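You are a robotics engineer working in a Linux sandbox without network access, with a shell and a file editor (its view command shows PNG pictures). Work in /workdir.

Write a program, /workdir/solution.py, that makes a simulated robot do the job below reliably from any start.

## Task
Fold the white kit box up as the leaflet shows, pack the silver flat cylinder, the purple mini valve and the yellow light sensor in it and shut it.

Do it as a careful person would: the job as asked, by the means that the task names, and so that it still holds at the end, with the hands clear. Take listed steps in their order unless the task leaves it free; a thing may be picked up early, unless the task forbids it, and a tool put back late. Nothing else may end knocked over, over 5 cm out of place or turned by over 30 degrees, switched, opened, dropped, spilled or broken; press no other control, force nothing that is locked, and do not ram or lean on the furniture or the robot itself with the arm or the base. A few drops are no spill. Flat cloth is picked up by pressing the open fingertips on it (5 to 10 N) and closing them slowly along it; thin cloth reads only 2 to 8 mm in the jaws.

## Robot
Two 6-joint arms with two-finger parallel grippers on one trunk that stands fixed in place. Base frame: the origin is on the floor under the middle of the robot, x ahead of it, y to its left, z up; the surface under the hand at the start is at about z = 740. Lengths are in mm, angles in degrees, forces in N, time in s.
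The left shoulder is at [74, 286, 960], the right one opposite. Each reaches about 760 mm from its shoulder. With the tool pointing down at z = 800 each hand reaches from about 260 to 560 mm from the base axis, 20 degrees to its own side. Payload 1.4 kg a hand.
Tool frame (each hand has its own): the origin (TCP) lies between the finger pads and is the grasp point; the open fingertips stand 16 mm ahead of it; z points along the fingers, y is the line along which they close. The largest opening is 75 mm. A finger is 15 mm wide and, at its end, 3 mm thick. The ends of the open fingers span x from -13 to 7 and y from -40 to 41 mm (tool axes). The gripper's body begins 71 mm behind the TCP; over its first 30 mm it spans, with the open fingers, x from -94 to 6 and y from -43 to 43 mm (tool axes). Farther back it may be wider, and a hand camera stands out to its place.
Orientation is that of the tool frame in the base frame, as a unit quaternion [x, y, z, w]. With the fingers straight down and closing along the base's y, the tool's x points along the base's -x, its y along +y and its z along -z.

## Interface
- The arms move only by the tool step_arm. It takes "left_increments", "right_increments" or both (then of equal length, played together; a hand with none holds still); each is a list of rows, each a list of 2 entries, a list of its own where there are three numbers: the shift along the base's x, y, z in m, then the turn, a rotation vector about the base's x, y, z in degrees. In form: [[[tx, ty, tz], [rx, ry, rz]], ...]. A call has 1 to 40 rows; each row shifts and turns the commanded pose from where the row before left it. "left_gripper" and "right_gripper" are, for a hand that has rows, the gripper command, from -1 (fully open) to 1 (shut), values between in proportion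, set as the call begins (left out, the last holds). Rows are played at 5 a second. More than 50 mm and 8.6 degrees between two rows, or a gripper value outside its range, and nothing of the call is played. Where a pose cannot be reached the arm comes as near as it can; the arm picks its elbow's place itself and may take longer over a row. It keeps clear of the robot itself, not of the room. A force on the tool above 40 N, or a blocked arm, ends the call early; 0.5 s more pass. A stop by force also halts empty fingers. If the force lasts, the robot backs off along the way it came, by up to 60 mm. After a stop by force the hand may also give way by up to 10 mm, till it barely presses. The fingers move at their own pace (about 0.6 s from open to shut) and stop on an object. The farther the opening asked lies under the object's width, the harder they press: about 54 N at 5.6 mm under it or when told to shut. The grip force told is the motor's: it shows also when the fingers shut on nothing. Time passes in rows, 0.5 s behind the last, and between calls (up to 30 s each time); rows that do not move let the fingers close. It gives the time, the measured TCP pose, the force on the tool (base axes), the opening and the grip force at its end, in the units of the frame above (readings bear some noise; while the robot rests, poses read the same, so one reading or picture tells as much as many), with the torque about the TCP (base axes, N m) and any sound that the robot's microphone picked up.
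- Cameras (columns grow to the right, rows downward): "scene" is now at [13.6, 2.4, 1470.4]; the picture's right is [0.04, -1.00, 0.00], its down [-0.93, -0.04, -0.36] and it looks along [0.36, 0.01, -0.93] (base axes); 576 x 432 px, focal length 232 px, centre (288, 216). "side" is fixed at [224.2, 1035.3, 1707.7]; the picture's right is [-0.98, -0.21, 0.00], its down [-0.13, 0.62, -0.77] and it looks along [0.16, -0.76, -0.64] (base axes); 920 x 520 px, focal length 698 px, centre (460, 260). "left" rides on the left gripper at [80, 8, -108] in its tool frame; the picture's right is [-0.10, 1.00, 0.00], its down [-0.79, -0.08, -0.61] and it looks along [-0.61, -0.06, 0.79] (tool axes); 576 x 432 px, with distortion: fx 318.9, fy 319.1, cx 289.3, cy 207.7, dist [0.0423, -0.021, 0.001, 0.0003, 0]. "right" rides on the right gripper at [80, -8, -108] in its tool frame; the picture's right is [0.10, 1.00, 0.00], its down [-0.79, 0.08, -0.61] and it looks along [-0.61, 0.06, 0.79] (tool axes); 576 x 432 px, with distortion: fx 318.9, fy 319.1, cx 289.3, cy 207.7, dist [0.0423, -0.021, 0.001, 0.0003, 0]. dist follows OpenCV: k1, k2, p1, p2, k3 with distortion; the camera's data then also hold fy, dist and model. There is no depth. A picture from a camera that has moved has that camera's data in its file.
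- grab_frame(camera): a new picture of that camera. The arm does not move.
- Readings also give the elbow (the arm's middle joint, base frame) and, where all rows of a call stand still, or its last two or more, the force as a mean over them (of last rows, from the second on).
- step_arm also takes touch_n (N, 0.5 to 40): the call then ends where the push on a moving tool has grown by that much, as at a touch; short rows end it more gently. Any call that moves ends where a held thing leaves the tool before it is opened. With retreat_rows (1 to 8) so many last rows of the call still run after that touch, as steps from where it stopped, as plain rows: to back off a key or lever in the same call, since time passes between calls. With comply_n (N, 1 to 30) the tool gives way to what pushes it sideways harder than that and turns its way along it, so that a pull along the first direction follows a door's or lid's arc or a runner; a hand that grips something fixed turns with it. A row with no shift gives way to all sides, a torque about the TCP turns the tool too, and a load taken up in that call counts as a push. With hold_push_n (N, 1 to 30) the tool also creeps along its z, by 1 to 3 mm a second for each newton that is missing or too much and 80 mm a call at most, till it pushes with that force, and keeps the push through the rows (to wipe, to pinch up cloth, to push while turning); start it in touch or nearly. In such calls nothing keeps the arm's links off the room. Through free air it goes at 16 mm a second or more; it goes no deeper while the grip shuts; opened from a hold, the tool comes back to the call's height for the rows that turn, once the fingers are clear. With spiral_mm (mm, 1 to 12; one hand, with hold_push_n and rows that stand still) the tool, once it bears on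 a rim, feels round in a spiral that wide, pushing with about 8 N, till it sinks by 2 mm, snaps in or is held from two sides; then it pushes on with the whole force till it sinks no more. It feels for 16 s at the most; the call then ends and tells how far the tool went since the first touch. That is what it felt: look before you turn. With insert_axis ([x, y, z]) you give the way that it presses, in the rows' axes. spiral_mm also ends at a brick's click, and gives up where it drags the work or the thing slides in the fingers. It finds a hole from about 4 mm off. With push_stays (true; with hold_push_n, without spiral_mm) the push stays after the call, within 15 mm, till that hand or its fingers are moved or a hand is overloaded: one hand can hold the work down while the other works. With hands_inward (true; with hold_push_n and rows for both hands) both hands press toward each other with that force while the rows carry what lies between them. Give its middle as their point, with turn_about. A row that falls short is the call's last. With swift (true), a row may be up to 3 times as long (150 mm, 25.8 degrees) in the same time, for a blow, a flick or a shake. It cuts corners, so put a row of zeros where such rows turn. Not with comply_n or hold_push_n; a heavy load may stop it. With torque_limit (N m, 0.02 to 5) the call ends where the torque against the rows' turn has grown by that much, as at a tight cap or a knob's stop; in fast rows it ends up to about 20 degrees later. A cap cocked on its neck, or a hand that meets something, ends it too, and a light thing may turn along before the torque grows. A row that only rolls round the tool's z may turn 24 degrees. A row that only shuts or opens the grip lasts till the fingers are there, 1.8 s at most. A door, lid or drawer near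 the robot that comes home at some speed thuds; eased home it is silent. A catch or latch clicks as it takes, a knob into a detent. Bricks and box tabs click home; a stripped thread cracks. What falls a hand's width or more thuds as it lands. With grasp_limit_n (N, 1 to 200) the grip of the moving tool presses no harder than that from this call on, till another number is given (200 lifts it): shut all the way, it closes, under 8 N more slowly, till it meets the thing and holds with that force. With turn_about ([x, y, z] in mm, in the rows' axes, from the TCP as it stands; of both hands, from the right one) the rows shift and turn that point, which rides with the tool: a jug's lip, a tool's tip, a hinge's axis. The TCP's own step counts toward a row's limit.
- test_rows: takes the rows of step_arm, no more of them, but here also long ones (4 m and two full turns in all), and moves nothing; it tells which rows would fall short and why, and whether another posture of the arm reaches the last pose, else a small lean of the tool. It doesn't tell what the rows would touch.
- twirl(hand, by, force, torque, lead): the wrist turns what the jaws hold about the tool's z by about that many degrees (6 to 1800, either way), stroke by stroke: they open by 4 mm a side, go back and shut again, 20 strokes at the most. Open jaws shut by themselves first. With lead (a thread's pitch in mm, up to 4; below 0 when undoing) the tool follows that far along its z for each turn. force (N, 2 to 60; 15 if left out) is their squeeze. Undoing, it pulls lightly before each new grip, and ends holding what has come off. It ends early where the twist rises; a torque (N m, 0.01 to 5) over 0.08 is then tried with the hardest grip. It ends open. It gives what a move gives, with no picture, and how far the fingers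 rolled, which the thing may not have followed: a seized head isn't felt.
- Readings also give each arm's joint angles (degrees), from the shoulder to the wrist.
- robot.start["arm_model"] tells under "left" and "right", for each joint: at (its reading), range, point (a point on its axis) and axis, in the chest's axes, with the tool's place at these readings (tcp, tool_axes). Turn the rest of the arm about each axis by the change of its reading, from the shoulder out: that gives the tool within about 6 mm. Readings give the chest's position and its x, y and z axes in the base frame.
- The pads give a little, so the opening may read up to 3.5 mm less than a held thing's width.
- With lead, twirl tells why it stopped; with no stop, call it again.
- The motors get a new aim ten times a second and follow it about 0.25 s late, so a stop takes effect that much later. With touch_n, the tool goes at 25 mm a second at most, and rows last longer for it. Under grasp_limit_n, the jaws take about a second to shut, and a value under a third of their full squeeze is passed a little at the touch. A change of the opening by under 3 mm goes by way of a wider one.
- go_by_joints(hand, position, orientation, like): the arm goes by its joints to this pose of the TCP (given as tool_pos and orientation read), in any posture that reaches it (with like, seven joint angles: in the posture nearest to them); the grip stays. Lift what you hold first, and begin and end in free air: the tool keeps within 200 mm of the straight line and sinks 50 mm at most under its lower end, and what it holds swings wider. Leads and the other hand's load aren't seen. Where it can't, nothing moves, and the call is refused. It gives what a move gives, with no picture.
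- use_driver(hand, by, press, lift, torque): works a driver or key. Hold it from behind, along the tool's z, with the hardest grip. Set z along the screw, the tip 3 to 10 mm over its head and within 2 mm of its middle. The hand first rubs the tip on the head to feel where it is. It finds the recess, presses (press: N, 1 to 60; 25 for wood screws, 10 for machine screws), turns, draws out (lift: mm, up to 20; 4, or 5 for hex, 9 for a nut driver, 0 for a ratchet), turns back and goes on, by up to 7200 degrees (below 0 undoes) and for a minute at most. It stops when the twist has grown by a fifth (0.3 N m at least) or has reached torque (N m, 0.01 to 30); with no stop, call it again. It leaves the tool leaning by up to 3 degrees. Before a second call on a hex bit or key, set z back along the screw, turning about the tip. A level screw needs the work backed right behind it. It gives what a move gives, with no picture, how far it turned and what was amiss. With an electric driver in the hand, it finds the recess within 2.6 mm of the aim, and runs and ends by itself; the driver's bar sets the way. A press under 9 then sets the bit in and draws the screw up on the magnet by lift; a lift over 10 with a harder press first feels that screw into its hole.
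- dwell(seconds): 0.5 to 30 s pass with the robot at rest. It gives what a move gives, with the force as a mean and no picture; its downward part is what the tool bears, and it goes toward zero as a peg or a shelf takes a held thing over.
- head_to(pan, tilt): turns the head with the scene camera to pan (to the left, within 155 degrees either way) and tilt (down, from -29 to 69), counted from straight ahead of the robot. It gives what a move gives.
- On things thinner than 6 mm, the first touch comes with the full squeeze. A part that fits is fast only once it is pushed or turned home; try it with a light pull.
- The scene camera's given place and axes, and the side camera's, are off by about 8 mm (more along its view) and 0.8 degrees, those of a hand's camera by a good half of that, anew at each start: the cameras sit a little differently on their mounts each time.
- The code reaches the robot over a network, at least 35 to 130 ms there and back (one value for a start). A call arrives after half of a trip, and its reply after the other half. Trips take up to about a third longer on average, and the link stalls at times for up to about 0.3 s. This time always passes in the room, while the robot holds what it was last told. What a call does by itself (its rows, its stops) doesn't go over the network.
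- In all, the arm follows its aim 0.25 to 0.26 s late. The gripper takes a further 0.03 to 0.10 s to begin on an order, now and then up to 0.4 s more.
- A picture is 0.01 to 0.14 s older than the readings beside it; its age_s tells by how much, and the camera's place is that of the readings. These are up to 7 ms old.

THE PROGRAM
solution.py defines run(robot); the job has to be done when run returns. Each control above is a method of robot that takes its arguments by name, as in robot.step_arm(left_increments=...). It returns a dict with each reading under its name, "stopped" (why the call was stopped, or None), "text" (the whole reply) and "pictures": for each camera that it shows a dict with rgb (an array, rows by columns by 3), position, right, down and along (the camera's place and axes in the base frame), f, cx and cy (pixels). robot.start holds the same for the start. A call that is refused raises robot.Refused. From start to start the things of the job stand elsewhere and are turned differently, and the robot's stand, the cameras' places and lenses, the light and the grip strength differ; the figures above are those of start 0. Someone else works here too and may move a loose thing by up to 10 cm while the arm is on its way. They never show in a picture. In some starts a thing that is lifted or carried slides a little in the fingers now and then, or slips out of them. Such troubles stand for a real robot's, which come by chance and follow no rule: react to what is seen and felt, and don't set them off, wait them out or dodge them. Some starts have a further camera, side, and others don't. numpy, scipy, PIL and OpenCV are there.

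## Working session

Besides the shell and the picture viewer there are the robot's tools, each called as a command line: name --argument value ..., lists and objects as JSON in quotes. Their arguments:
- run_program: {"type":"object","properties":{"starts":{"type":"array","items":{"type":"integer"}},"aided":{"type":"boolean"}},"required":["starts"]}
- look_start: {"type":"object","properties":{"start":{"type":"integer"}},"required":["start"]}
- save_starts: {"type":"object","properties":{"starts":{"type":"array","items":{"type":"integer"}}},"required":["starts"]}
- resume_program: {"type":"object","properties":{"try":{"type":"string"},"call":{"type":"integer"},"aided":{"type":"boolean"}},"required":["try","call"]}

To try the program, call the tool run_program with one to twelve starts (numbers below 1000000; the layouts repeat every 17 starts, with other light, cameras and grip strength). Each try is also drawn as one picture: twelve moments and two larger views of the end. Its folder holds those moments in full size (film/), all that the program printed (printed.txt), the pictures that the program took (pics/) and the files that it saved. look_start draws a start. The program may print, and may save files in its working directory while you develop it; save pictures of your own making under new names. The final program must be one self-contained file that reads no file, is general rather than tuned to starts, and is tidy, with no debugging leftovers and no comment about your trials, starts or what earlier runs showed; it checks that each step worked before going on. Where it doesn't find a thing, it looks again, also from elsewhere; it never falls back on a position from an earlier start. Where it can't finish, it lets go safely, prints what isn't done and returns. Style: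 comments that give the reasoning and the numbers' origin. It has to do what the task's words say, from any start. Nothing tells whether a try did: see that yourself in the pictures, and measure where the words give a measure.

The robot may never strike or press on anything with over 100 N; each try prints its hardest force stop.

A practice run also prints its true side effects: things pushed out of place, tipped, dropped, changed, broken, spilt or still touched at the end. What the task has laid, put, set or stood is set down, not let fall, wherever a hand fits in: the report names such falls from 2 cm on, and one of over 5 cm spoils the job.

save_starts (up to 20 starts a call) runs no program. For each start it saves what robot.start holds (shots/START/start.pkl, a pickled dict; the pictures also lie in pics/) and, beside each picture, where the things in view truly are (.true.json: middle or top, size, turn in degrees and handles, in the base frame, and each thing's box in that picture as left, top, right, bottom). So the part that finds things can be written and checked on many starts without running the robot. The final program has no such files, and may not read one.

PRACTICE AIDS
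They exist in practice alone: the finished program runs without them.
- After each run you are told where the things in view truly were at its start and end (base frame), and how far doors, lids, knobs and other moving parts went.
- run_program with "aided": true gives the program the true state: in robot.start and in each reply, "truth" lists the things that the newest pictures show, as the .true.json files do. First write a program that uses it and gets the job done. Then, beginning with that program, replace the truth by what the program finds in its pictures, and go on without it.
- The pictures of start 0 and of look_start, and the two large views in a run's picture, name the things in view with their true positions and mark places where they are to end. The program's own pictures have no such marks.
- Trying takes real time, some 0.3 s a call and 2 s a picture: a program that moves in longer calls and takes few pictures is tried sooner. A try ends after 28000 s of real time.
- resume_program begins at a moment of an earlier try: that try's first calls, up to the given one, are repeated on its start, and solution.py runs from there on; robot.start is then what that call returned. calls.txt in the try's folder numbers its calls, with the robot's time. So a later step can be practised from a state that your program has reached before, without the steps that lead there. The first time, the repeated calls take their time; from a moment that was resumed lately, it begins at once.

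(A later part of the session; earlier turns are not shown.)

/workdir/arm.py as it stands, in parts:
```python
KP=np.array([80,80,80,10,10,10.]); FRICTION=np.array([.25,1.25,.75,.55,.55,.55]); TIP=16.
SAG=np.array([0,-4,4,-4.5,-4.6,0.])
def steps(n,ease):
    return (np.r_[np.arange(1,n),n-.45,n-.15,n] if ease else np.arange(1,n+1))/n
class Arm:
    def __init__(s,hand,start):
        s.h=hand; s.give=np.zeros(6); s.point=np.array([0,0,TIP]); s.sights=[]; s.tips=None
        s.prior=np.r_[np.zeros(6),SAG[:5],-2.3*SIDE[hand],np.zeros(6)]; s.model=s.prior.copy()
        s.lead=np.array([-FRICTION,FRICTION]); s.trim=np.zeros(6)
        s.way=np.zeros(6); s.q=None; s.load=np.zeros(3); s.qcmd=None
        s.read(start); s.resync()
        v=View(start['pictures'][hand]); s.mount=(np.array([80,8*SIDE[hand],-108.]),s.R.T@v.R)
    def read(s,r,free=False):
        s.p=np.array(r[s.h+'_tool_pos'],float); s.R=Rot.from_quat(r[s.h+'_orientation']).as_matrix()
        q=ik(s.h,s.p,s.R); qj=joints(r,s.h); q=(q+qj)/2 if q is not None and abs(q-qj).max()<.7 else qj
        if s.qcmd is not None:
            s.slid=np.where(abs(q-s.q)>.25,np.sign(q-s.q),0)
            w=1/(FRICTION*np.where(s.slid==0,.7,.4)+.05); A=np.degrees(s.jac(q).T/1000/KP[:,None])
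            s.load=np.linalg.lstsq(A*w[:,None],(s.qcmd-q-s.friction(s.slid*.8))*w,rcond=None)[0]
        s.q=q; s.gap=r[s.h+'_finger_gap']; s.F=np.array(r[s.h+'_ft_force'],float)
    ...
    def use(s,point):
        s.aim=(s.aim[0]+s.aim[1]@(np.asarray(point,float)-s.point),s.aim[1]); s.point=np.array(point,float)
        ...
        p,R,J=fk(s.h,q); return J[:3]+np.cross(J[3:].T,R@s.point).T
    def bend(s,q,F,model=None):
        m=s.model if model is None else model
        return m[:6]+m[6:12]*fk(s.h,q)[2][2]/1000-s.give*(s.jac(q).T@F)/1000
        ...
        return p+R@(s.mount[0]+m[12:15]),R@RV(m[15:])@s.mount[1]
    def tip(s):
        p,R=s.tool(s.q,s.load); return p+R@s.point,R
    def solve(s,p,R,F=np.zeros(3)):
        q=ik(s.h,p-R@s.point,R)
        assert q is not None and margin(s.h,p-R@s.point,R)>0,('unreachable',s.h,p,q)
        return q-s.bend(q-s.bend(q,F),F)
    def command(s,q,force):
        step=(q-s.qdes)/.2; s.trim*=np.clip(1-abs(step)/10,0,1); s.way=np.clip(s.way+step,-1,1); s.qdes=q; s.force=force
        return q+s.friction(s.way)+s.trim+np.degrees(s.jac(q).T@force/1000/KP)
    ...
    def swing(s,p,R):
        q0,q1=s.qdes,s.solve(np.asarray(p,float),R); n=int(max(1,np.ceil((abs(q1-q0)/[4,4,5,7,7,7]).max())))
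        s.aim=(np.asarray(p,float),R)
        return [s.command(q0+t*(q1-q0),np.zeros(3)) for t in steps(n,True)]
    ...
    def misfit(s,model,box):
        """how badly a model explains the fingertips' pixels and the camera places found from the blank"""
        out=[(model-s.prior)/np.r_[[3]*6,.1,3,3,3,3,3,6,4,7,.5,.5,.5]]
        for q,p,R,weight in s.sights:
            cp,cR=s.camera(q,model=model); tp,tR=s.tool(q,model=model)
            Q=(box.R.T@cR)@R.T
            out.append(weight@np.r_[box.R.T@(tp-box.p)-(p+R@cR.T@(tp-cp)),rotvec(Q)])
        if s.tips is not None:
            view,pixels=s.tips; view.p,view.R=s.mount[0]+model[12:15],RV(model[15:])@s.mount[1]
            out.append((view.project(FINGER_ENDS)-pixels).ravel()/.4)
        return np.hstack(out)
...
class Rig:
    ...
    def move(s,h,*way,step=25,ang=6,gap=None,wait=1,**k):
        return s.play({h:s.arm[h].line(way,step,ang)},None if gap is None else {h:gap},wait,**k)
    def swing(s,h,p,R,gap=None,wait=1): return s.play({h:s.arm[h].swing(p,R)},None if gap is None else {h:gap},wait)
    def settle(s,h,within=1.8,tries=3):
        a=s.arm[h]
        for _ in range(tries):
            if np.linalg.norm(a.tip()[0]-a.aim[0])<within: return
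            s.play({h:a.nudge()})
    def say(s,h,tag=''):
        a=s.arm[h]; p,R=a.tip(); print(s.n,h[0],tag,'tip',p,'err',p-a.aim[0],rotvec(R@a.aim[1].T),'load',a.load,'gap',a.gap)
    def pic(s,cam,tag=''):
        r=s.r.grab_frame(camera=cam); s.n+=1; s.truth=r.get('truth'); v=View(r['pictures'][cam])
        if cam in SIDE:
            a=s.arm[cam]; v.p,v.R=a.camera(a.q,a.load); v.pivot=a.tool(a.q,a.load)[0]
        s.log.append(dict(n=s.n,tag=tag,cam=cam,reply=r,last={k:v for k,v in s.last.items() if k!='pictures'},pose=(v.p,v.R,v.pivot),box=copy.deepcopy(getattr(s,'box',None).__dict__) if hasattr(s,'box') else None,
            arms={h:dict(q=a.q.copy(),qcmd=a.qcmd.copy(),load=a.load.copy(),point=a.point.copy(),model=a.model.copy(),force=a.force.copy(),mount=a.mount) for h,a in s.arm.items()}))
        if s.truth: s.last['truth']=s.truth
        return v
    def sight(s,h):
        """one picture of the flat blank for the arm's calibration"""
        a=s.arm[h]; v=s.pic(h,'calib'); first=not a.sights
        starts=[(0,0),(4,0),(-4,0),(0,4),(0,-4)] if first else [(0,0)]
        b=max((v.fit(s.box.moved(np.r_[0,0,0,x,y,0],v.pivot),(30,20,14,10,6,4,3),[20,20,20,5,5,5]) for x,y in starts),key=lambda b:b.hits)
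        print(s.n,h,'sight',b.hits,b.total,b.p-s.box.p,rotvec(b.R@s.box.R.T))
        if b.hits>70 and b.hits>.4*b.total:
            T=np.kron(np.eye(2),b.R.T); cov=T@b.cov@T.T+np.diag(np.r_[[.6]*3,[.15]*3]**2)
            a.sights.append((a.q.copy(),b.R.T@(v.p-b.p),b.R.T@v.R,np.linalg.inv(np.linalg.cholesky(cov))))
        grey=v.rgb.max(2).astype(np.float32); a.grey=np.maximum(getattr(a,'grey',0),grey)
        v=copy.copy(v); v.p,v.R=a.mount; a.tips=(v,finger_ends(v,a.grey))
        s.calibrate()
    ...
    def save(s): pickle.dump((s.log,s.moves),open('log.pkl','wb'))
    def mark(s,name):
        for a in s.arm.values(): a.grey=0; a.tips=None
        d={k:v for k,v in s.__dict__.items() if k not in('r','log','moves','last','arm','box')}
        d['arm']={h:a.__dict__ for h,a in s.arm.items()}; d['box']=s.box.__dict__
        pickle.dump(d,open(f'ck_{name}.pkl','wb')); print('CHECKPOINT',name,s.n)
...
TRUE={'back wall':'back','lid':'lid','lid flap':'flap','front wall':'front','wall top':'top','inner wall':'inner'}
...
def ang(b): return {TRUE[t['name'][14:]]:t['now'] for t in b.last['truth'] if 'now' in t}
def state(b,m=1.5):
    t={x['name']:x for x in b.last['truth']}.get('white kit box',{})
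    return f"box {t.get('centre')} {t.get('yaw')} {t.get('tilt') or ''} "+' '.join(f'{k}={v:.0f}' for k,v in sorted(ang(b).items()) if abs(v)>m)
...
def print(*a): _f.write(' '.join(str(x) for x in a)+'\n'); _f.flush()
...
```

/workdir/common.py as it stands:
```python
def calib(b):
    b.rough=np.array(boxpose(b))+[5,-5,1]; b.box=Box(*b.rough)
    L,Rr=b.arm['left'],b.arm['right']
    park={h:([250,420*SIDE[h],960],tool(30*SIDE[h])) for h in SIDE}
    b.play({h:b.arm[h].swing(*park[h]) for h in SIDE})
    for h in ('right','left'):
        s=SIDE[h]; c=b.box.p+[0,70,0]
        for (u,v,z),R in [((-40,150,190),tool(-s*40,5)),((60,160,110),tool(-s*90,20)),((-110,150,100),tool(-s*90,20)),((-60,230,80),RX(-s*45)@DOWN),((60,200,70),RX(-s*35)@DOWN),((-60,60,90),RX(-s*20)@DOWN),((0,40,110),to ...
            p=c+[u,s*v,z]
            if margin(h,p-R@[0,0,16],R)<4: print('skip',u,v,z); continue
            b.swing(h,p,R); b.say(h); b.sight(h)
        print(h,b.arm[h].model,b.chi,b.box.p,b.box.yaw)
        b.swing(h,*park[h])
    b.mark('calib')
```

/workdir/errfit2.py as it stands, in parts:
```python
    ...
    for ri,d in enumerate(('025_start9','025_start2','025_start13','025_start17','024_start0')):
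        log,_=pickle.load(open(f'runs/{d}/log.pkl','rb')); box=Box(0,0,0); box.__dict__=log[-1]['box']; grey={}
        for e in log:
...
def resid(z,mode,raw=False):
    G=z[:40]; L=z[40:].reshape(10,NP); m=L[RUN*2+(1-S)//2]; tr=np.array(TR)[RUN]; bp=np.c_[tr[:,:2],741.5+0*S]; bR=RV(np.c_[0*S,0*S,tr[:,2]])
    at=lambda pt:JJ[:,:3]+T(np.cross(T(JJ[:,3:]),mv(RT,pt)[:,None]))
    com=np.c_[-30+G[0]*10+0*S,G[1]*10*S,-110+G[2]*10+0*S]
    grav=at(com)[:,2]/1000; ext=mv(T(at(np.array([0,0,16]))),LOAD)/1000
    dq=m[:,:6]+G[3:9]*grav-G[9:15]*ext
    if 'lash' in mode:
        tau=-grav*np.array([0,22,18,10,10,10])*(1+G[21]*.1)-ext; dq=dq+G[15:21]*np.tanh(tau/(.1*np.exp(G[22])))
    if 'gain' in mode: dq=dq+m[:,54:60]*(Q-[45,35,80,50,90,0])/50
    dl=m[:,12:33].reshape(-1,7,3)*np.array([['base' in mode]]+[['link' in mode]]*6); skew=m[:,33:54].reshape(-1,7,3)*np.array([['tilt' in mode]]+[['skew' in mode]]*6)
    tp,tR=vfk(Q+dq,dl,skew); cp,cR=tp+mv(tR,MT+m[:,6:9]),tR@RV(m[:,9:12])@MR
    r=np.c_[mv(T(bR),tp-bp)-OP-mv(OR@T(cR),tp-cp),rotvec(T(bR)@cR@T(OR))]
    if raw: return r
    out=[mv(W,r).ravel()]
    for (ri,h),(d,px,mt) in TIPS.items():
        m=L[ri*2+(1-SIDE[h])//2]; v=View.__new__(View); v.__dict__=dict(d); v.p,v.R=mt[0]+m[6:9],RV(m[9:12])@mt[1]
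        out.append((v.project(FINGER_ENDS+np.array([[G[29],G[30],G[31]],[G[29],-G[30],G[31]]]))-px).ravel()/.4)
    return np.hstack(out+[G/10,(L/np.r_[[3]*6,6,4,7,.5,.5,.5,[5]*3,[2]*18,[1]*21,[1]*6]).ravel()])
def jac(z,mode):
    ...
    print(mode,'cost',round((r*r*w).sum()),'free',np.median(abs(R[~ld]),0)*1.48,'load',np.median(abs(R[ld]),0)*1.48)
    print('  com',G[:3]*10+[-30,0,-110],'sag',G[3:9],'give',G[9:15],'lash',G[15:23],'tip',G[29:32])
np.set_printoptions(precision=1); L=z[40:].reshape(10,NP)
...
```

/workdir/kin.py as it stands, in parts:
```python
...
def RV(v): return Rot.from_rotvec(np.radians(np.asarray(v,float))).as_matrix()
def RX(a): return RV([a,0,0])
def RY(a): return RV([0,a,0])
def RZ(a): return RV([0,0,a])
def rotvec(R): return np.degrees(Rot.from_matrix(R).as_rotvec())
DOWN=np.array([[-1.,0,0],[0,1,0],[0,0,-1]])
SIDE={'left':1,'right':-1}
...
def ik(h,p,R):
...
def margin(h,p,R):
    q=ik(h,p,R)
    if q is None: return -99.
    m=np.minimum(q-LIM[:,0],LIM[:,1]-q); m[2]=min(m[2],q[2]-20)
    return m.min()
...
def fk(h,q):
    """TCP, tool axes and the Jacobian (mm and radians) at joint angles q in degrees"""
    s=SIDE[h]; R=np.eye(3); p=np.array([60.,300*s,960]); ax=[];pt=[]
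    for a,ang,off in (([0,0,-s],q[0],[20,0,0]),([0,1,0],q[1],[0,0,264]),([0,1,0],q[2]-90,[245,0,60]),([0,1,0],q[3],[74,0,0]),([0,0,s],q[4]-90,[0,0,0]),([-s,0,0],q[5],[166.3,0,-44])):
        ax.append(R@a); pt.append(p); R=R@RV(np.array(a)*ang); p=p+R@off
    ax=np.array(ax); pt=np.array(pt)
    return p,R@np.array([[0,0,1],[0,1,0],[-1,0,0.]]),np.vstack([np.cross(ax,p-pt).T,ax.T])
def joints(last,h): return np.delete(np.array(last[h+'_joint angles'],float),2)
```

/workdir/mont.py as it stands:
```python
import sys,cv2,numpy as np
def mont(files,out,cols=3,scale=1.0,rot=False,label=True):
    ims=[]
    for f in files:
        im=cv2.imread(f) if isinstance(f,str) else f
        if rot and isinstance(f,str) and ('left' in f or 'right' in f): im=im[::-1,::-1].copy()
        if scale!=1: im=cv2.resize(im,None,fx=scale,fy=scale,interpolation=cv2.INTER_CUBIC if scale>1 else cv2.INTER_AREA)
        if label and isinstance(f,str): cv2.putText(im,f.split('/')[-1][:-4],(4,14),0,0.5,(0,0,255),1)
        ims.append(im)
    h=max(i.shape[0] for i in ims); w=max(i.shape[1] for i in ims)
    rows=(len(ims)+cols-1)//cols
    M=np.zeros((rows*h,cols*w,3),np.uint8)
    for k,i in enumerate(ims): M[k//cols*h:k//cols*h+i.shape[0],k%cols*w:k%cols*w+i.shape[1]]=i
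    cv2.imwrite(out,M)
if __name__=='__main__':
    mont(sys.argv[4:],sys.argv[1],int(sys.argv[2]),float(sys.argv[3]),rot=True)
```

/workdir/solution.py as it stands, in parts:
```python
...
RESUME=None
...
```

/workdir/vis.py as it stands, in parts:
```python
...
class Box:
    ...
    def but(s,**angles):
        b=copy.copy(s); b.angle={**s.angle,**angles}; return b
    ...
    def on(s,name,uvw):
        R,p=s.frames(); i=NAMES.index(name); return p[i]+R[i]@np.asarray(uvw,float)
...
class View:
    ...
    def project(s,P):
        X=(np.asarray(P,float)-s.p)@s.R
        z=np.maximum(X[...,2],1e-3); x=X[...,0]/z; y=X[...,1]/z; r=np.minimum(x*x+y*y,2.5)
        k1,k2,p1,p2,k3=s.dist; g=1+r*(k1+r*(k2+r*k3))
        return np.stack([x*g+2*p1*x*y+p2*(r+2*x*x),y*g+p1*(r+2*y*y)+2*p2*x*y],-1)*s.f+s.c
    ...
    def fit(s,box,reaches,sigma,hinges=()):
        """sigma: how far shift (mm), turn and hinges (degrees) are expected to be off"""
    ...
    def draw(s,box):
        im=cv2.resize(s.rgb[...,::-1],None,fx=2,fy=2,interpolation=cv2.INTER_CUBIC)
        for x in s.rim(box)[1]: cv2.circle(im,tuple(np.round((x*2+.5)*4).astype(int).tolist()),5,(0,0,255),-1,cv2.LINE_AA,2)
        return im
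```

```bash
cd /workdir; sed -i "s/np.r_\[\[3\]\*6,6,4,7,.5,.5,.5,\[5\]\*3,\[2\]\*18,\[1\]\*21,\[1\]\*6\]/np.r_[[3]*6,6,4,7,.5,.5,.5,[20]*3,[.01]*15 if 'tool' in mode else [2]*15,[20 if 'tool' in mode else 2]*3,[1]*21,[1]*6]/; s/G\/10,/G\/np.r_[1,.3,1,[3]*18,1,1,[1]*17],/" errfit2.py; python3 errfit2.py lash+link+tool base+lash+link+tool base+lash+tilt; python3 errfit2.py base+lash;  python3 - <<'E'
import pickle,numpy as np
np.set_printoptions(precision=1,suppress=True,linewidth=200)
exec(open('/workdir/kin.py').read())
z,R=pickle.load(open('/workdir/v/z.pkl','rb')); L=z[40:].reshape(10,-1)
for i,k in enumerate((9,2,13,0,0)):
    S=pickle.load(open(f'/workdir/shots/{k}/start.pkl','rb'))
    for j,h in enumerate(SIDE):
        q=joints(S,h); m=L[2*i+j]; print(k,h,fk(h,q+m[:6])[0]-fk(h,q)[0],m[12:15],fk(h,q)[0])
E
```

```text
206
lash+link+tool cost 4023 free [1.64 2.01 1.11 0.16 0.26 0.23] load [0.83 1.9  1.04 0.16 0.34 0.18]
  com [-36.24  -7.2  -78.13] sag [ 0.   -1.24 -1.19  1.05  5.2  -2.69] give [ 0.06  0.02  0.08  0.18  0.21 -0.46] lash [ 0.16 -0.08  0.01  0.4   0.21  0.3   0.18  1.1 ] tip [-0.5  -0.07 -0.29]
base+lash+link+tool cost 2390 free [0.71 1.25 0.68 0.13 0.1  0.2 ] load [0.66 0.71 0.63 0.14 0.21 0.19]
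  com [-51.79  -1.91 -78.94] sag [ 0.   -1.13 -1.48 -0.04  4.32  2.18] give [0.07 0.02 0.06 0.16 0.21 0.33] lash [ 0.17 -0.08  0.06  0.44  0.23 -0.08 -0.22  1.34] tip [-0.05 -1.15  0.3 ]
base+lash+tilt cost 2157 free [0.54 0.86 0.5  0.08 0.14 0.17] load [0.7  0.6  0.47 0.11 0.2  0.17]
  com [-38.95  -4.1  -95.33] sag [ 0.   -1.43 -1.42  2.76 -4.06 -2.87] give [ 0.05  0.02  0.07  0.12  0.23 -0.6 ] lash [ 0.18 -0.08  0.04  0.46  0.24  0.38  0.48  1.34] tip [-0.15  0.27  1.29]
[[ -0.4  -0.2   0.2  -4.9  -1.1   4.9 -17.6   2.4   4.1   0.1  -0.5   0.    0.    0.    0.    0.    0.    0. ]
 [ -0.4   0.4   0.4  -1.7  -1.4  -0.4  -3.6  -3.1   2.1   0.1  -1.2  -0.    0.    0.    0.    0.    0.    0. ]
 [  0.1  -0.5  -0.   -2.6   0.9   0.  -11.3  -1.8  -0.2  -0.2  -0.5  -0.    0.    0.    0.    0.    0.    0. ]
 [ -0.   -0.7   0.4   2.8  -0.5  -2.   14.3  -0.6  -2.9  -0.3  -0.6  -0.    0.    0.    0.    0.    0.    0. ]
 [ -0.1  -0.1   0.3   0.1   0.2   0.    1.3  -2.7  -1.    0.   -1.2   0.    0.    0.    0.    0.    0.    0. ]
 [ -0.6  -0.5   0.5   1.7  -1.8  -1.2  10.5  -2.4  -1.3   0.1  -0.7  -0.1   0.    0.    0.    0.    0.    0. ]
 [  0.2   0.   -0.2  -1.1   2.    2.2  -5.9  -3.4   0.8  -0.2  -0.7  -0.    0.    0.    0.    0.    0.    0. ]
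 [ -0.9   0.2  -0.6   1.1  -3.4  -3.7   3.1  -3.5  -2.8  -0.1  -1.   -0.1   0.    0.    0.    0.    0.    0. ]
 [  0.3  -0.   -0.3  -1.    1.9   2.3  -6.1  -3.2  -0.1  -0.2  -0.8  -0.    0.    0.    0.    0.    0.    0. ]
 [ -0.7   0.4  -0.8   1.3  -3.2  -3.5   3.   -3.1  -3.4  -0.   -1.   -0.1   0.    0.    0.    0.    0.    0. ]]
[0. 0. 0. 0. 0. 0. 0. 0. 0. 0. 0. 0. 0. 0. 0. 0. 0. 0.] [0. 0. 0. 0. 0. 0. 0. 0. 0. 0. 0. 0. 0. 0. 0. 0. 0. 0.] [0. 0. 0. 0. 0. 0. 0. 0. 0. 0. 0. 0. 0. 0. 0. 0. 0. 0.]
206
base+lash cost 2424 free [0.71 1.15 0.7  0.13 0.1  0.21] load [0.61 0.68 0.73 0.15 0.2  0.19]
  com [-50.42  -1.86 -78.86] sag [ 0.   -1.12 -1.51  0.01  4.32  1.93] give [0.07 0.02 0.06 0.16 0.21 0.28] lash [ 0.17 -0.08  0.06  0.43  0.23 -0.06 -0.27  1.3 ] tip [ 0.41 -0.03  0.27]
[[ -0.6  -0.5   0.   -4.7  -0.8   4.7 -17.6   1.9   3.6   0.    0.    0.    0.    0.    0.    0.    0.    0. ]
 [ -0.7  -0.8   0.7  -1.9  -0.9  -0.6  -2.3  -1.8   2.5   0.    0.    0.    0.    0.    0.    0.    0.    0. ]
 [ -0.1  -0.9  -0.   -2.7   1.1  -0.2 -11.4  -3.    0.3   0.    0.    0.    0.    0.    0.    0.    0.    0. ]
 [ -0.1  -1.1   0.3   2.9   0.1  -2.   14.4  -0.5  -3.4   0.    0.    0.    0.    0.    0.    0.    0.    0. ]
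 [ -0.5  -1.    0.4   0.2   0.8  -0.3   1.3  -4.4  -1.2   0.    0.    0.    0.    0.    0.    0.    0.    0. ]
 [ -0.6  -1.1   0.6   1.5  -1.5  -1.2  10.8  -2.   -1.    0.    0.    0.    0.    0.    0.    0.    0.    0. ]
 [  0.2  -0.5  -0.3  -1.2   2.3   2.1  -6.   -4.    1.3   0.    0.    0.    0.    0.    0.    0.    0.    0. ]
 [ -1.2  -0.9  -0.3   1.2  -2.9  -4.    4.6  -2.1  -2.8   0.    0.    0.    0.    0.    0.    0.    0.    0. ]
 [  0.2  -0.6  -0.3  -1.    2.3   2.1  -6.   -4.    0.4   0.    0.    0.    0.    0.    0.    0.    0.    0. ]
 [ -1.1  -0.6  -0.6   1.3  -2.8  -3.8   3.9  -1.2  -3.2   0.    0.    0.    0.    0.    0.    0.    0.    0. ]]
[0. 0. 0. 0. 0. 0. 0. 0. 0. 0. 0. 0. 0. 0. 0. 0. 0. 0.] [0. 0. 0. 0. 0. 0. 0. 0. 0. 0. 0. 0. 0. 0. 0. 0. 0. 0.] [0. 0. 0. 0. 0. 0. 0. 0. 0. 0. 0. 0. 0. 0. 0. 0. 0. 0.]
9 left [ 15.4 -16.8   1.7] [-17.6   1.9   3.6] [267.8  40.4 952.9]
9 right [ 4.7 -0.5 -0.1] [-2.3 -1.8  2.5] [ 335.  -260.4  950.5]
2 left [10.5 -4.6  3. ] [-11.4  -3.    0.3] [261.8  81.8 998.1]
2 right [-12.2  -5.6   7. ] [14.4 -0.5 -3.4] [ 368.2 -209.7  950.1]
13 left [2.1 5.3 3.7] [ 1.3 -4.4 -1.2] [270.6  32.8 952.5]
13 right [-9.7 -0.5  3.4] [10.8 -2.  -1. ] [ 296.8 -259.8 1029.1]
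0 left [ 8.3 -1.9  2.1] [-6.  -4.   1.3] [268.5  52.5 949.9]
0 right [-0.7  2.3  3.9] [ 4.6 -2.1 -2.8] [ 210.  -517.   976.4]
0 left [ 7.8 -1.8  3.1] [-6.  -4.   0.4] [268.5  52.5 949.9]
0 right [0.1 2.  4.2] [ 3.9 -1.2 -3.2] [ 210.  -517.   976.4]
```

```bash
cd /workdir; python3 - <<'E'
s=open('errfit2.py').read()
a=s.index("    dq=m[:,:6]+G[3:9]"); b=s.index("    if 'gain' in mode")
s=s[:a]+"""    tau=grav*(10+G[3])*1.0+ext
    fore=np.radians(90-Q[:,1]-Q[:,2]); up=np.sin(np.radians(Q[:,1])); tau[:,1]-=(4+G[4])*up+(2+G[5])*np.cos(fore); tau[:,2]-=(2+G[5])*np.cos(fore)
    dq=m[:,:6]-(G[9:15]*.1+[.1,.05,.1,.2,.2,.2])*tau-(G[15:21]*.1+[.1,.1,.1,.3,.3,.3])*np.tanh(tau/(.3*np.exp(G[22])))*('lash' in mode)
"""+s[b:]
s=s.replace("[20]*3,","12,4,4,").replace("skew=m[:,33:54].reshape(-1,7,3)*np.array([['tilt' in mode]]+[['skew' in mode]]*6)","skew=m[:,33:54].reshape(-1,7,3)*np.array([['tilt' in mode]]+[['skew' in mode]]*6); skew[:,0,1]+=G[23]; skew[:,0,0]+=G[24]*S; dl[:,0]+=np.c_[G[25]+0*S,G[26]*S,G[27]+0*S]")
s=s.replace("'lash',G[15:23]","'lash',G[15:23],'base',G[23:28]").replace("[1]*17]","1,1,5,5,5,1,.1,.1,.1,[1]*8]")
open('errfit2.py','w').write(s)
E
python3 errfit2.py base base+lash+tilt base+lash
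```

```text
206
base cost 2518 free [0.52 0.97 0.49 0.1  0.13 0.18] load [1.3  0.95 0.6  0.18 0.25 0.15]
  com [ -32.55   -9.19 -104.98] sag [ 5.61  7.65 -1.6   0.    0.    0.  ] give [ 0.47 -0.34 -0.02  2.56  2.49 -0.51] lash [0. 0. 0. 0. 0. 0. 0. 0.] base [-0.76  0.   -0.66  0.27 -0.75] tip [0.18 0.09 0.1 ]
base+lash+tilt cost 2147 free [0.54 0.95 0.53 0.07 0.12 0.17] load [0.64 0.65 0.5  0.13 0.16 0.17]
  com [ -39.95   -4.36 -110.61] sag [3.92 0.95 2.07 0.   0.   0.  ] give [-0.37 -0.27 -0.57  0.17  0.4  -1.08] lash [ 0.56 -1.73  0.83 -0.92 -0.89 -2.51  0.   -0.09] base [-0.71  0.   -0.84  0.16 -0.48] tip [0.19 0.06 0.12]
base+lash cost 2222 free [0.56 0.9  0.57 0.08 0.11 0.19] load [0.56 0.68 0.55 0.13 0.18 0.17]
  com [ -39.4    -4.41 -110.85] sag [4.04 0.96 2.04 0.   0.   0.  ] give [-0.37 -0.26 -0.57  0.21  0.36 -1.17] lash [ 0.55 -1.73  0.86 -0.99 -0.88 -2.46  0.   -0.07] base [-0.78  0.   -0.82  0.14 -0.57] tip [0.19 0.06 0.11]
[[ -0.4   0.5  -0.1  -4.9  -1.1   4.8 -17.4   2.6   4.5   0.    0.    0.    0.    0.    0.    0.    0.    0. ]
 [ -0.6   0.2   0.5  -1.9  -1.4  -0.6  -2.1  -2.1   2.9   0.    0.    0.    0.    0.    0.    0.    0.    0. ]
 [  0.1   0.1  -0.3  -2.6   0.7   0.  -11.1  -1.7   0.2   0.    0.    0.    0.    0.    0.    0.    0.    0. ]
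 [ -0.   -0.    0.    2.9  -0.4  -2.   14.6  -0.9  -3.2   0.    0.    0.    0.    0.    0.    0.    0.    0. ]
 [ -0.3  -0.    0.3   0.1   0.3  -0.1   1.8  -3.7  -0.5   0.    0.    0.    0.    0.    0.    0.    0.    0. ]
 [ -0.5   0.    0.4   1.6  -1.9  -1.2  11.1  -2.4  -0.8   0.    0.    0.    0.    0.    0.    0.    0.    0. ]
 [  0.3   0.3  -0.2  -1.2   1.9   2.2  -5.3  -3.8   1.4   0.    0.    0.    0.    0.    0.    0.    0.    0. ]
 [ -1.1   0.2  -0.5   1.2  -3.3  -3.9   4.6  -2.8  -2.7   0.    0.    0.    0.    0.    0.    0.    0.    0. ]
 [  0.3   0.2  -0.3  -1.1   1.8   2.2  -5.3  -3.7   0.7   0.    0.    0.    0.    0.    0.    0.    0.    0. ]
 [ -0.9   0.3  -0.7   1.3  -3.2  -3.7   4.3  -2.3  -2.9   0.    0.    0.    0.    0.    0.    0.    0.    0. ]]
[0. 0. 0. 0. 0. 0. 0. 0. 0. 0. 0. 0. 0. 0. 0. 0. 0. 0.] [0. 0. 0. 0. 0. 0. 0. 0. 0. 0. 0. 0. 0. 0. 0. 0. 0. 0.] [0. 0. 0. 0. 0. 0. 0. 0. 0. 0. 0. 0. 0. 0. 0. 0. 0. 0.]
```

```bash
cd /workdir; python3 - <<'E'
s=open('arm.py').read()
s=s.replace("SAG=np.array([0,-4,4,-4.5,-4.6,0.])\n","GIVE=np.array([.06,.025,.045,.22,.23,.08]); PLAY=np.array([.155,-.07,.19,.2,.21,.05]); LEAN=RY(-.78)\n")
s=s.replace("s.give=np.zeros(6); ","")
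s=s.replace("s.prior=np.r_[np.zeros(6),SAG[:5],-2.3*SIDE[hand],np.zeros(6)]; s.model=s.prior.copy()","s.model=np.zeros(15); s.base=np.array([60,300*SIDE[hand],960.])")
a=s.index("    def bend("); b=s.index("    def tip(s)")
s=s[:a]+'''    def bend(s,q,F,model):
        p,R,J=fk(s.h,q); at=lambda point:J[:3]+np.cross(J[3:].T,R@point).T
        torque=(14*at([-40,-4*SIDE[s.h],-110])[2]+at(s.point).T@F)/1000
        fore=4*np.sin(np.radians(q[1]+q[2])); torque[1:3]-=[5*np.sin(np.radians(q[1]))+fore,fore]
        return model[:6]-GIVE*torque-PLAY*np.tanh(torque/.28)
    def tool(s,q,F=np.zeros(3),model=None):
        m=s.model if model is None else model; p,R,_=fk(s.h,q+s.bend(q,F,m))
        return s.base+m[6:9]+LEAN@(p-s.base),LEAN@R
    def camera(s,q,F=np.zeros(3),model=None):
        m=s.model if model is None else model; p,R=s.tool(q,F,m)
        return p+R@(s.mount[0]+m[9:12]),R@RV(m[12:])@s.mount[1]
'''+s[b:]
a=s.index("        q=ik(s.h,p-R@s.point,R)\n        assert"); b=s.index("    def command")
s=s[:a]+'''        p,R=s.base+LEAN.T@(p-R@s.point-s.base-s.model[6:9]),LEAN.T@R; q=ik(s.h,p,R)
        assert q is not None and margin(s.h,p,R)>0,('unreachable',s.h,p,q)
        return q-s.bend(q-s.model[:6],F,s.model)
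'''+s[b:]
s=s.replace("out=[(model-s.prior)/np.r_[[3]*6,.1,3,3,3,3,3,6,4,7,.5,.5,.5]]","out=[(model-np.eye(15)[6]*4*model[3])/[.8,.4,.6,3,3,3,4,4,4,6,4,7,.5,.5,.5]]")
s=s.replace("s.mount[0]+model[12:15],RV(model[15:])","s.mount[0]+model[9:12],RV(model[12:])")
s=s.replace("np.r_[[.6]*3,[.15]*3]","np.r_[[.5]*3,[.12]*3]")
s=s.replace("    def mark(s,name):","""    def look(s,h,hinges=(),tag=''):
        v=s.pic(h,tag); b=v.fit(s.box,(14,8,5,3),[6,6,1.5,.3,.3,2]+[8]*len(hinges),hinges)
        print(s.n,h,'look',b.hits,b.total,'d',b.p-s.box.p,rotvec(b.R@s.box.R.T),{k:round(b.angle[k]) for k in hinges} or '')
        if b.hits>40: s.box=Box(*b.p[:2],b.yaw).but(**b.angle)
    def mark(s,name):""")
open('arm.py','w').write(s)
E
cat > e.py <<'E'
def main(b):
    calib(b)
    # where the fingers' ends truly are: touch the table beside the blank at several leans
    h='right'; A=b.arm[h]; p=b.box.on('base',[-40,-215,-1.5])
    for gap,name,R in [(0,'down',tool(0,0)),(0,'x-35',tool(30,35)),(0,'x+35',tool(30,35,0)@RZ(0)),(0,'y45',RX(45)@DOWN),(0,'y25',RX(25)@DOWN),(50,'open50',RX(50)@DOWN),(50,'open20',RX(20)@DOWN),(70,'side',RY(8)@tool(90,20)),(70,'side',RY(-8)@tool(90,20))]:
        if name=='x+35': R=tool(0,-15)
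        A.use([0,-np.sign(R[2,1])*gap/2,16])
        b.swing(h,p+[0,0,30],R,gap=gap); b.move(h,(p+[0,0,6],R)); b.move(h,(p,R,[0,0,-5]),step=3); b.say(h,name)
        v=b.pic(h); x=v.fit(b.box,(8,5,3),[3,3,3,.5,.5,.5]); print('    cam',x.hits,x.R.T@(A.tip()[0]-x.p)+[0,0,1.5],np.sqrt(x.cov[2,2]),'model',b.box.R.T@(A.tip()[0]-b.box.p)+[0,0,1.5])
        b.move(h,(p+[0,0,30],R))
E
./mk
```

```text
(no output)
```

run_program --starts '[9]' --aided true

```text
start 9: the program ran to its end; ended at 107 s after 44 calls; force stops 0; side effects: none; picture: runs/026_start9/film.png
truly, at the start (base frame, mm): white kit box middle [349.0, -75.0, 741.0], turned 2.0 degrees; silver flat cylinder middle [301.0, 320.0, 749.0], turned -109.0 degrees; white kit box inside top [349.0, -74.0, 743.0], turned 2.0 degrees; purple mini valve middle [376.0, -560.0, 749.0], turned -61.0 degrees; yellow light sensor middle [538.0, -286.0, 749.0], turned 55.0 degrees; white kit box inner wall middle [354.0, -235.0, 741.0], turned to 0.0 degrees (shut 90.0, open 0.0); white kit box left back ear middle [230.0, 26.0, 741.0], turned to 0.0 degrees (shut 90.0, open 0.0); white kit box wall top middle [353.0, -209.0, 741.0], turned to -0.0 degrees (shut 90.0, open 0.0); white kit box front wall middle [352.0, -181.0, 741.0], turned to -0.0 degrees (shut 90.0, open 0.0); white kit box back wall middle [346.0, 30.0, 741.0], turned to -0.0 degrees (shut 90.0, open 0.0); white kit box left lid wing middle [237.0, 131.0, 741.0], turned to 0.0 degrees (shut 90.0, open 0.0); white kit box left side middle [233.0, -79.0, 741.0], turned to 0.0 degrees (shut 90.0, open 0.0); white kit box left front ear middle [237.0, -186.0, 741.0], turned to -0.0 degrees (shut 90.0, open 0.0); white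 kit box lid middle [343.0, 131.0, 741.0], turned to 0.0 degrees (shut 90.0, open 0.0); white kit box right front ear middle [468.0, -179.0, 741.0], turned to -0.0 degrees (shut 90.0, open 0.0); white kit box right back ear middle [461.0, 33.0, 741.0], turned to 0.0 degrees (shut 90.0, open 0.0)
truly, at the end (base frame, mm): white kit box middle [349.0, -75.0, 741.0], turned 2.0 degrees; silver flat cylinder middle [301.0, 320.0, 749.0], turned -109.0 degrees; white kit box inside top [349.0, -74.0, 743.0], turned 2.0 degrees; purple mini valve middle [376.0, -560.0, 749.0], turned -61.0 degrees; yellow light sensor middle [538.0, -286.0, 749.0], turned 55.0 degrees; white kit box inner wall middle [354.0, -235.0, 741.0], turned to 0.0 degrees (shut 90.0, open 0.0); white kit box wall top middle [353.0, -209.0, 741.0], turned to -0.0 degrees (shut 90.0, open 0.0); white kit box left front ear middle [237.0, -186.0, 741.0], turned to -0.0 degrees (shut 90.0, open 0.0); white kit box front wall middle [352.0, -181.0, 741.0], turned to -0.0 degrees (shut 90.0, open 0.0); white kit box right front ear middle [468.0, -179.0, 741.0], turned to -0.0 degrees (shut 90.0, open 0.0); white kit box left side middle [233.0, -79.0, 741.0], turned to 0.0 degrees (shut 90.0, open 0.0); white kit box right side middle [465.0, -72.0, 741.0], turned to 0.0 degrees (shut 90.0, open 0.0); white kit box lid flap middle [340.0, 227.0, 741.0], turned to 0.0 degrees (shut 90.0, open 0.0); white kit box left back ear middle [230.0, 26.0, 741.0], turned to 0.0 degrees (shut 90.0, open 0.0); white kit box back wall middle [346.0, 30.0, 741.0], turned to -0.0 degrees (shut 90.0, open 0.0); white kit box right back ear middle [461.0, 33.0, 741.0], turned to 0.0 degrees (shut 90.0, open 0.0)
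truly, parts that move: white kit box inner wall turns from 90 (shut) to 0 (open) degrees: 0 at the start, 0 to 0 on the way, 0 at the end; white kit box left back ear turns from 90 (shut) to 0 (open) degrees: 0 at the start, 0 to 0 on the way, 0 at the end; white kit box wall top turns from 90 (shut) to 0 (open) degrees: -0 at the start, -0 to -0 on the way, -0 at the end; white kit box front wall turns from 90 (shut) to 0 (open) degrees: -0 at the start, -0 to -0 on the way, -0 at the end; white kit box back wall turns from 90 (shut) to 0 (open) degrees: -0 at the start, -0 to -0 on the way, -0 at the end; white kit box left lid wing turns from 90 (shut) to 0 (open) degrees: 0 at the start, 0 to 0 on the way, 0 at the end; white kit box left side turns from 90 (shut) to 0 (open) degrees: 0 at the start, 0 to 0 on the way, 0 at the end; white kit box left front ear turns from 90 (shut) to 0 (open) degrees: -0 at the start, -0 to -0 on the way, -0 at the end
```

```bash
cd /workdir; ./lg | grep -v "r tip\|l tip"
```

```text
3 right sight 372 433 [-7.4 1.7 -12. ] [-1.7 0.8 -1.5]
5 right sight 313 411 [-8.6 4.1 2.5] [-0.2 0.8 0.6]
7 right sight 301 361 [-0.5 7.2 -1.7] [0.1 0. -0.1]
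9 right sight 340 443 [3.9 0.5 -0.5] [-0.4 -0.2 -0.6]
11 right sight 255 267 [-0.3 0.6 0.6] [-0.2 0.2 0.2]
13 right sight 239 365 [0.7 0.5 0.7] [0.2 -0.1 -0. ]
15 right sight 203 279 [-0.2 0.2 0.5] [0. -0. 0.1]
17 right sight 209 386 [0.5 -1.9 -0.2] [-0.1 0.1 -0.2]
right [-0.2 -0.1 0.4 -1.5 -1.3 -0.6 -4.6 -1.1 0.5 2.2 -2.2 -10.2 0.1 -0.2 -0.3] 50.913087416609834 [345.8 -72.7 741.5] 2.074571361101825
20 left sight 369 466 [-24.3 25.4 -9.2] [3.5 2.9 -5.6]
22 left sight 364 457 [0.5 -1.6 14.1] [-0.8 1.2 -4.1]
24 left sight 306 404 [4.9 4.3 -10.1] [1.3 1.6 -1.7]
26 left sight 371 442 [-1.7 -5.4 0.6] [0.2 0.1 0.6]
28 left sight 264 270 [1. -2. 0.3] [0.1 -0.1 0.2]
30 left sight 289 369 [-0.4 -0. -0.1] [0. -0.3 -0.1]
32 left sight 304 370 [-0.9 0.9 -0.7] [0.2 -0.1 -0. ]
34 left sight 256 376 [2. 1.2 -0.4] [0.1 0. 0.3]
left [-0.6 0. 0.1 -4.6 -1.1 4.7 -19.1 1.5 2.2 -5.2 -5. 6.7 -0.2 0.2 0.1] 101.60628941821622 [347.6 -75.7 741.5] 1.7082062030043152
CHECKPOINT calib 35
38 r down tip [310. -292. 740.3] err [-4.1 -0.2 0.3] [-0. 0.8 0.1] load [-0.2 0.6 -7.8] gap 0.0
 cam 94 [-42.9 -215.4 -0.8] 0.6679731046336775 model [-44.1 -215.1 0.3]
STOP ["right hand out of reach, approached as far as the arm can: row 1 (row 1: the arm would meet the robot's body; short by 5.0 mm and 1.0 degrees)"]
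END Stop()
```

```bash
cd /workdir; cat >> common.py <<'E'
PARK={h:([250,420*SIDE[h],960],tool(30*SIDE[h])) for h in SIDE}
def hold(b,h,uv,R,F=20,above=True):
    a=b.arm[h]; a.use([0,0,16]); p=b.box.on('base',[*uv,1.5])
    if above: b.swing(h,p+[0,0,90],R,gap=0)
    b.move(h,(p+[0,0,8],R),gap=0); b.move(h,(p-[0,0,1],R),(p,R,[0,0,-F]),step=4)
def rel(b,h): return b.box.R.T@(b.arm[h].tip()[0]-b.box.p)+[0,0,1.5]
def rep(b,h,t):
    print(b.n,t,rel(b,h),'load',b.box.R.T@b.arm[h].load,state(b)); return rel(b,h)
E
cat > e.py <<'E'
def main(b):
    h='right'; A=b.arm[h]; b.pic('side'); G=70; O=np.zeros(3)
    hold(b,'left',(0,25),RX(-25)@DOWN); b.say('left')
    def go(t,*w,step=4): b.move(h,*w,step=step); return rep(b,h,t)
    for s,name in ((1,'side+'),(-1,'side-')):
        M=np.array([s,1,1]); O[:]=0
        def at(p,F=(0,0,0),tilt=8): return (b.box.on('base',M*p+O-[0,0,1.5]),b.box.R@RY(s*tilt)@tool(90,20),b.box.R@(M*F))
        A.use([4,s*G/2*np.sign(at([0,0,0])[1][0,1]),16])
        b.swing(h,*at([140,-50,80])[:2],gap=G); b.look(h); go('over',at([147,-50,8]),step=25); b.settle(h); rep(b,h,'settled')
        go('down',at([147,-50,-1]),at([147,-50,0],[0,0,-4]))
        go('slide',at([139,-50,0],[-3,0,-4]))
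        q=go('push',at([139,-50,0],[-9,0,-3])); O[:]=(q-M*[140,-50,0])*[1,1,0]; b.pic(h)
        def arc(a,f,g,r=48.5,tilt=8):
            t=np.radians(a); e=np.array([np.cos(t),0,np.sin(t)]); n=np.array([-e[2],0,e[0]])
            return at(np.array([91.5,-50,0])+r*e,-f*e+n*g,tilt)
        go('a8',arc(3,9,1),arc(8,9,2)); go('a20',arc(20,9,3)); go('a35',arc(35,8,4)); b.pic(h)
        if ang(b)[name]>15:
            go('a60',arc(48,5,4),arc(60,3,4,46)); go('a90',arc(75,2,4,44),arc(90,1,4,42),step=6); b.pic('side')
            go('a130',arc(110,0,4,41),arc(130,0,4,40,15),step=6); go('a170',arc(150,0,5,40,15),arc(170,0,10,40,15),step=6)
            b.r.dwell(seconds=3); b.n+=1; b.pic('side')
            go('back',arc(150,0,3,40,15),arc(120,0,2,42),arc(90,0,0,44),arc(70,0,0,50),step=10)
        O[:]=0; go('up',at([120,-50,80]),step=20)
    b.pic('side')
E
./mk 026 calib
```

```text
CHECKPOINT calib 35
runs/026_start9
```

resume_program --try "026_start9" --call 35 --aided true

```text
start 9: the program ran to its end; ended at 128 s after 20 calls; force stops 0; side effects: kit box is still touched; picture: runs/027_start9/film.png
truly, at the start (base frame, mm): white kit box middle [349.0, -75.0, 741.0], turned 2.0 degrees; silver flat cylinder middle [301.0, 320.0, 749.0], turned -109.0 degrees; white kit box inside top [349.0, -74.0, 743.0], turned 2.0 degrees; purple mini valve middle [376.0, -560.0, 749.0], turned -61.0 degrees; yellow light sensor middle [538.0, -286.0, 749.0], turned 55.0 degrees; white kit box inner wall middle [354.0, -235.0, 741.0], turned to 0.0 degrees (shut 90.0, open 0.0); white kit box left back ear middle [230.0, 26.0, 741.0], turned to 0.0 degrees (shut 90.0, open 0.0); white kit box wall top middle [353.0, -209.0, 741.0], turned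 to -0.0 degrees (shut 90.0, open 0.0); white kit box front wall middle [352.0, -181.0, 741.0], turned to -0.0 degrees (shut 90.0, open 0.0); white kit box back wall middle [346.0, 30.0, 741.0], turned to -0.0 degrees (shut 90.0, open 0.0); white kit box left lid wing middle [237.0, 131.0, 741.0], turned to 0.0 degrees (shut 90.0, open 0.0); white kit box left side middle [233.0, -79.0, 741.0], turned to 0.0 degrees (shut 90.0, open 0.0); white kit box left front ear middle [237.0, -186.0, 741.0], turned to -0.0 degrees (shut 90.0, open 0.0); white kit box lid middle [343.0, 131.0, 741.0], turned to 0.0 degrees (shut 90.0, open 0.0); white kit box right front ear middle [468.0, -179.0, 741.0], turned to -0.0 degrees (shut 90.0, open 0.0); white kit box right back ear middle [461.0, 33.0, 741.0], turned to 0.0 degrees (shut 90.0, open 0.0)
truly, at the end (base frame, mm): white kit box middle [345.0, -76.0, 741.0], turned 0.0 degrees; silver flat cylinder middle [301.0, 320.0, 749.0], turned -109.0 degrees; white kit box inside top [345.0, -75.0, 743.0], turned 0.0 degrees; purple mini valve middle [376.0, -560.0, 749.0], turned -61.0 degrees; yellow light sensor middle [538.0, -286.0, 749.0], turned 55.0 degrees; white kit box back wall middle [344.0, 29.0, 742.0], turned to 0.2 degrees (shut 90.0, open 0.0); white kit box left side middle [229.0, -77.0, 742.0], turned to 0.1 degrees (shut 90.0, open 0.0); white kit box left front ear middle [230.0, -185.0, 742.0], turned to -0.0 degrees (shut 90.0, open 0.0); white kit box right side middle [461.0, -76.0, 742.0], turned to 0.2 degrees (shut 90.0, open 0.0); white kit box front wall middle [346.0, -182.0, 742.0], turned to 0.0 degrees (shut 90.0, open 0.0); white kit box right back ear middle [460.0, 30.0, 742.0], turned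 to 0.1 degrees (shut 90.0, open 0.0); white kit box left back ear middle [229.0, 28.0, 742.0], turned to 0.1 degrees (shut 90.0, open 0.0); white kit box wall top middle [346.0, -210.0, 742.0], turned to -0.0 degrees (shut 90.0, open 0.0); white kit box inner wall middle [346.0, -237.0, 742.0], turned to -0.0 degrees (shut 90.0, open 0.0); white kit box lid middle [344.0, 130.0, 742.0], turned to -0.2 degrees (shut 90.0, open 0.0); white kit box right front ear middle [461.0, -183.0, 742.0], turned to -0.0 degrees (shut 90.0, open 0.0)
truly, parts that move: white kit box inner wall turns from 90 (shut) to 0 (open) degrees: 0 at the start, 0 to 0 on the way, -0 at the end; white kit box left back ear turns from 90 (shut) to 0 (open) degrees: 0 at the start, 0 to 0.1 on the way, 0.1 at the end; white kit box wall top turns from 90 (shut) to 0 (open) degrees: -0 at the start, -0 to -0 on the way, -0 at the end; white kit box front wall turns from 90 (shut) to 0 (open) degrees: -0 at the start, -0 to -0 on the way, 0 at the end; white kit box back wall turns from 90 (shut) to 0 (open) degrees: -0 at the start, -0 to 0.2 on the way, 0.2 at the end; white kit box left lid wing turns from 90 (shut) to 0 (open) degrees: 0 at the start, 0 to 0 on the way, 0 at the end; white kit box left side turns from 90 (shut) to 0 (open) degrees: 0 at the start, 0 to 0.1 on the way, 0.1 at the end; white kit box left front ear turns from 90 (shut) to 0 (open) degrees: -0 at the start, -0 to -0 on the way, -0 at the end
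```

```bash
cd /workdir; ./lg
```

```text
39 l tip [347.6 -47.6 744.7] err [0.7 3.1 1.7] [0.3 -0. 0.2] load [-0.7 -0.7 -21.5] gap 0.0
41 right look 273 351 d [0.9 0.1 0.4] [0.1 -0.1 0.1] 
42 over [146.2 -51.1 8.3] load [0. 0.4 -0.7] box [349, -76, 741] 2.0 
42 settled [146.2 -51.1 8.3] load [0. 0.4 -0.7] box [349, -76, 741] 2.0 
43 down [146.5 -51. 1.9] load [0.1 0.4 -5. ] box [349, -76, 741] 2.0 
44 slide [145. -49.6 2.6] load [-3.5 0.4 -4.5] box [349, -76, 741] 2.0 
45 push [138.8 -49.2 3.1] load [-9. 0. -3.7] box [349, -76, 741] 2.0 
47 a8 [138.7 -49.5 4. ] load [-9.9 0.1 3.9] box [349, -76, 741] 2.0 
48 a20 [134.7 -52.2 9.6] load [-10.3 0.6 2.9] box [346, -76, 741] 1.0 side+=8
49 a35 [41.9 -58.4 12.5] load [0.3 0. 1.7] box [345, -76, 741] 0.0 
51 up [111.7 -47.7 77.6] load [0.1 -0.1 1.3] box [345, -76, 741] 0.0 
 note ['the left forearm leant on something, up to 5 N']
53 right look 210 317 d [-4.2 -0.9 -0.5] [-0. 0.1 -1.4] 
STOP ["right hand out of reach, approached as far as the arm can: row 2 (row 2: the arm would meet the robot's body; short by 3.0 mm and 0.0 degrees)"]
END Stop()
```

```bash
cd /workdir; cat > dev.py <<'E'
exec(open('/workdir/kin.py').read()); exec(open('/workdir/vis.py').read()); RESUME=None
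_s=open('/workdir/arm.py').read(); exec(_s[:_s.index("_f=open")])
import glob,sys
from mont import mont
def load(run):
    d=sorted(glob.glob(f'/workdir/runs/{run}*'))[-1]; return pickle.load(open(d+'/log.pkl','rb'))[0]
def view(e):
    v=View(e['reply']['pictures'][e['cam']]); v.p,v.R,v.pivot=e['pose']; b=Box(0,0,0); b.__dict__=dict(e['box']); return v,b
def truth(e): return {TRUE[t['name'][14:]]:t['now'] for t in e['reply']['truth'] if 'now' in t}
E
cat > t.py <<'E'
exec(open('dev.py').read())
ims=[]
for e in load('027'):
    if e['cam']=='right':
        v,b=view(e); x=v.fit(b,(8,5,3),[3,3,3,.5,.5,.5]); a=e['arms']['right']; tR=v.R@a['mount'][1].T@RV(a['model'][12:]).T
        tip=v.pivot+tR@a['point']; print(e['n'],x.hits,x.R.T@(tip-x.p)+[0,0,1.5],np.sqrt(np.diag(x.cov))[:3],b.R.T@(tip-b.p)+[0,0,1.5])
        if e['n']==46:
            c=v.project(tip).astype(int); ims=[v.draw(x)[::-1,::-1],cv2.resize(v.rgb[c[1]-36:c[1]+36,c[0]-48:c[0]+48,::-1][::-1,::-1],None,fx=12,fy=12,interpolation=cv2.INTER_CUBIC)]
mont(ims,'v/a.png',2,.6)
E
python3 t.py
```

```text
41 273 [140.  -51.7  80. ] [0.3 0.2 0.6] [140.8 -51.5  80.5]
46 190 [138.9 -49.2   1.4] [0.1 0.3 0.3] [138.8 -49.2   3.1]
50 140 [ 46.4 -57.2  11.6] [0.2 0.2 0.2] [ 41.9 -58.4  12.5]
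53 211 [-133.1  -52.5   82. ] [0.4 0.4 0.7] [-138.3  -50.2   81.9]
```

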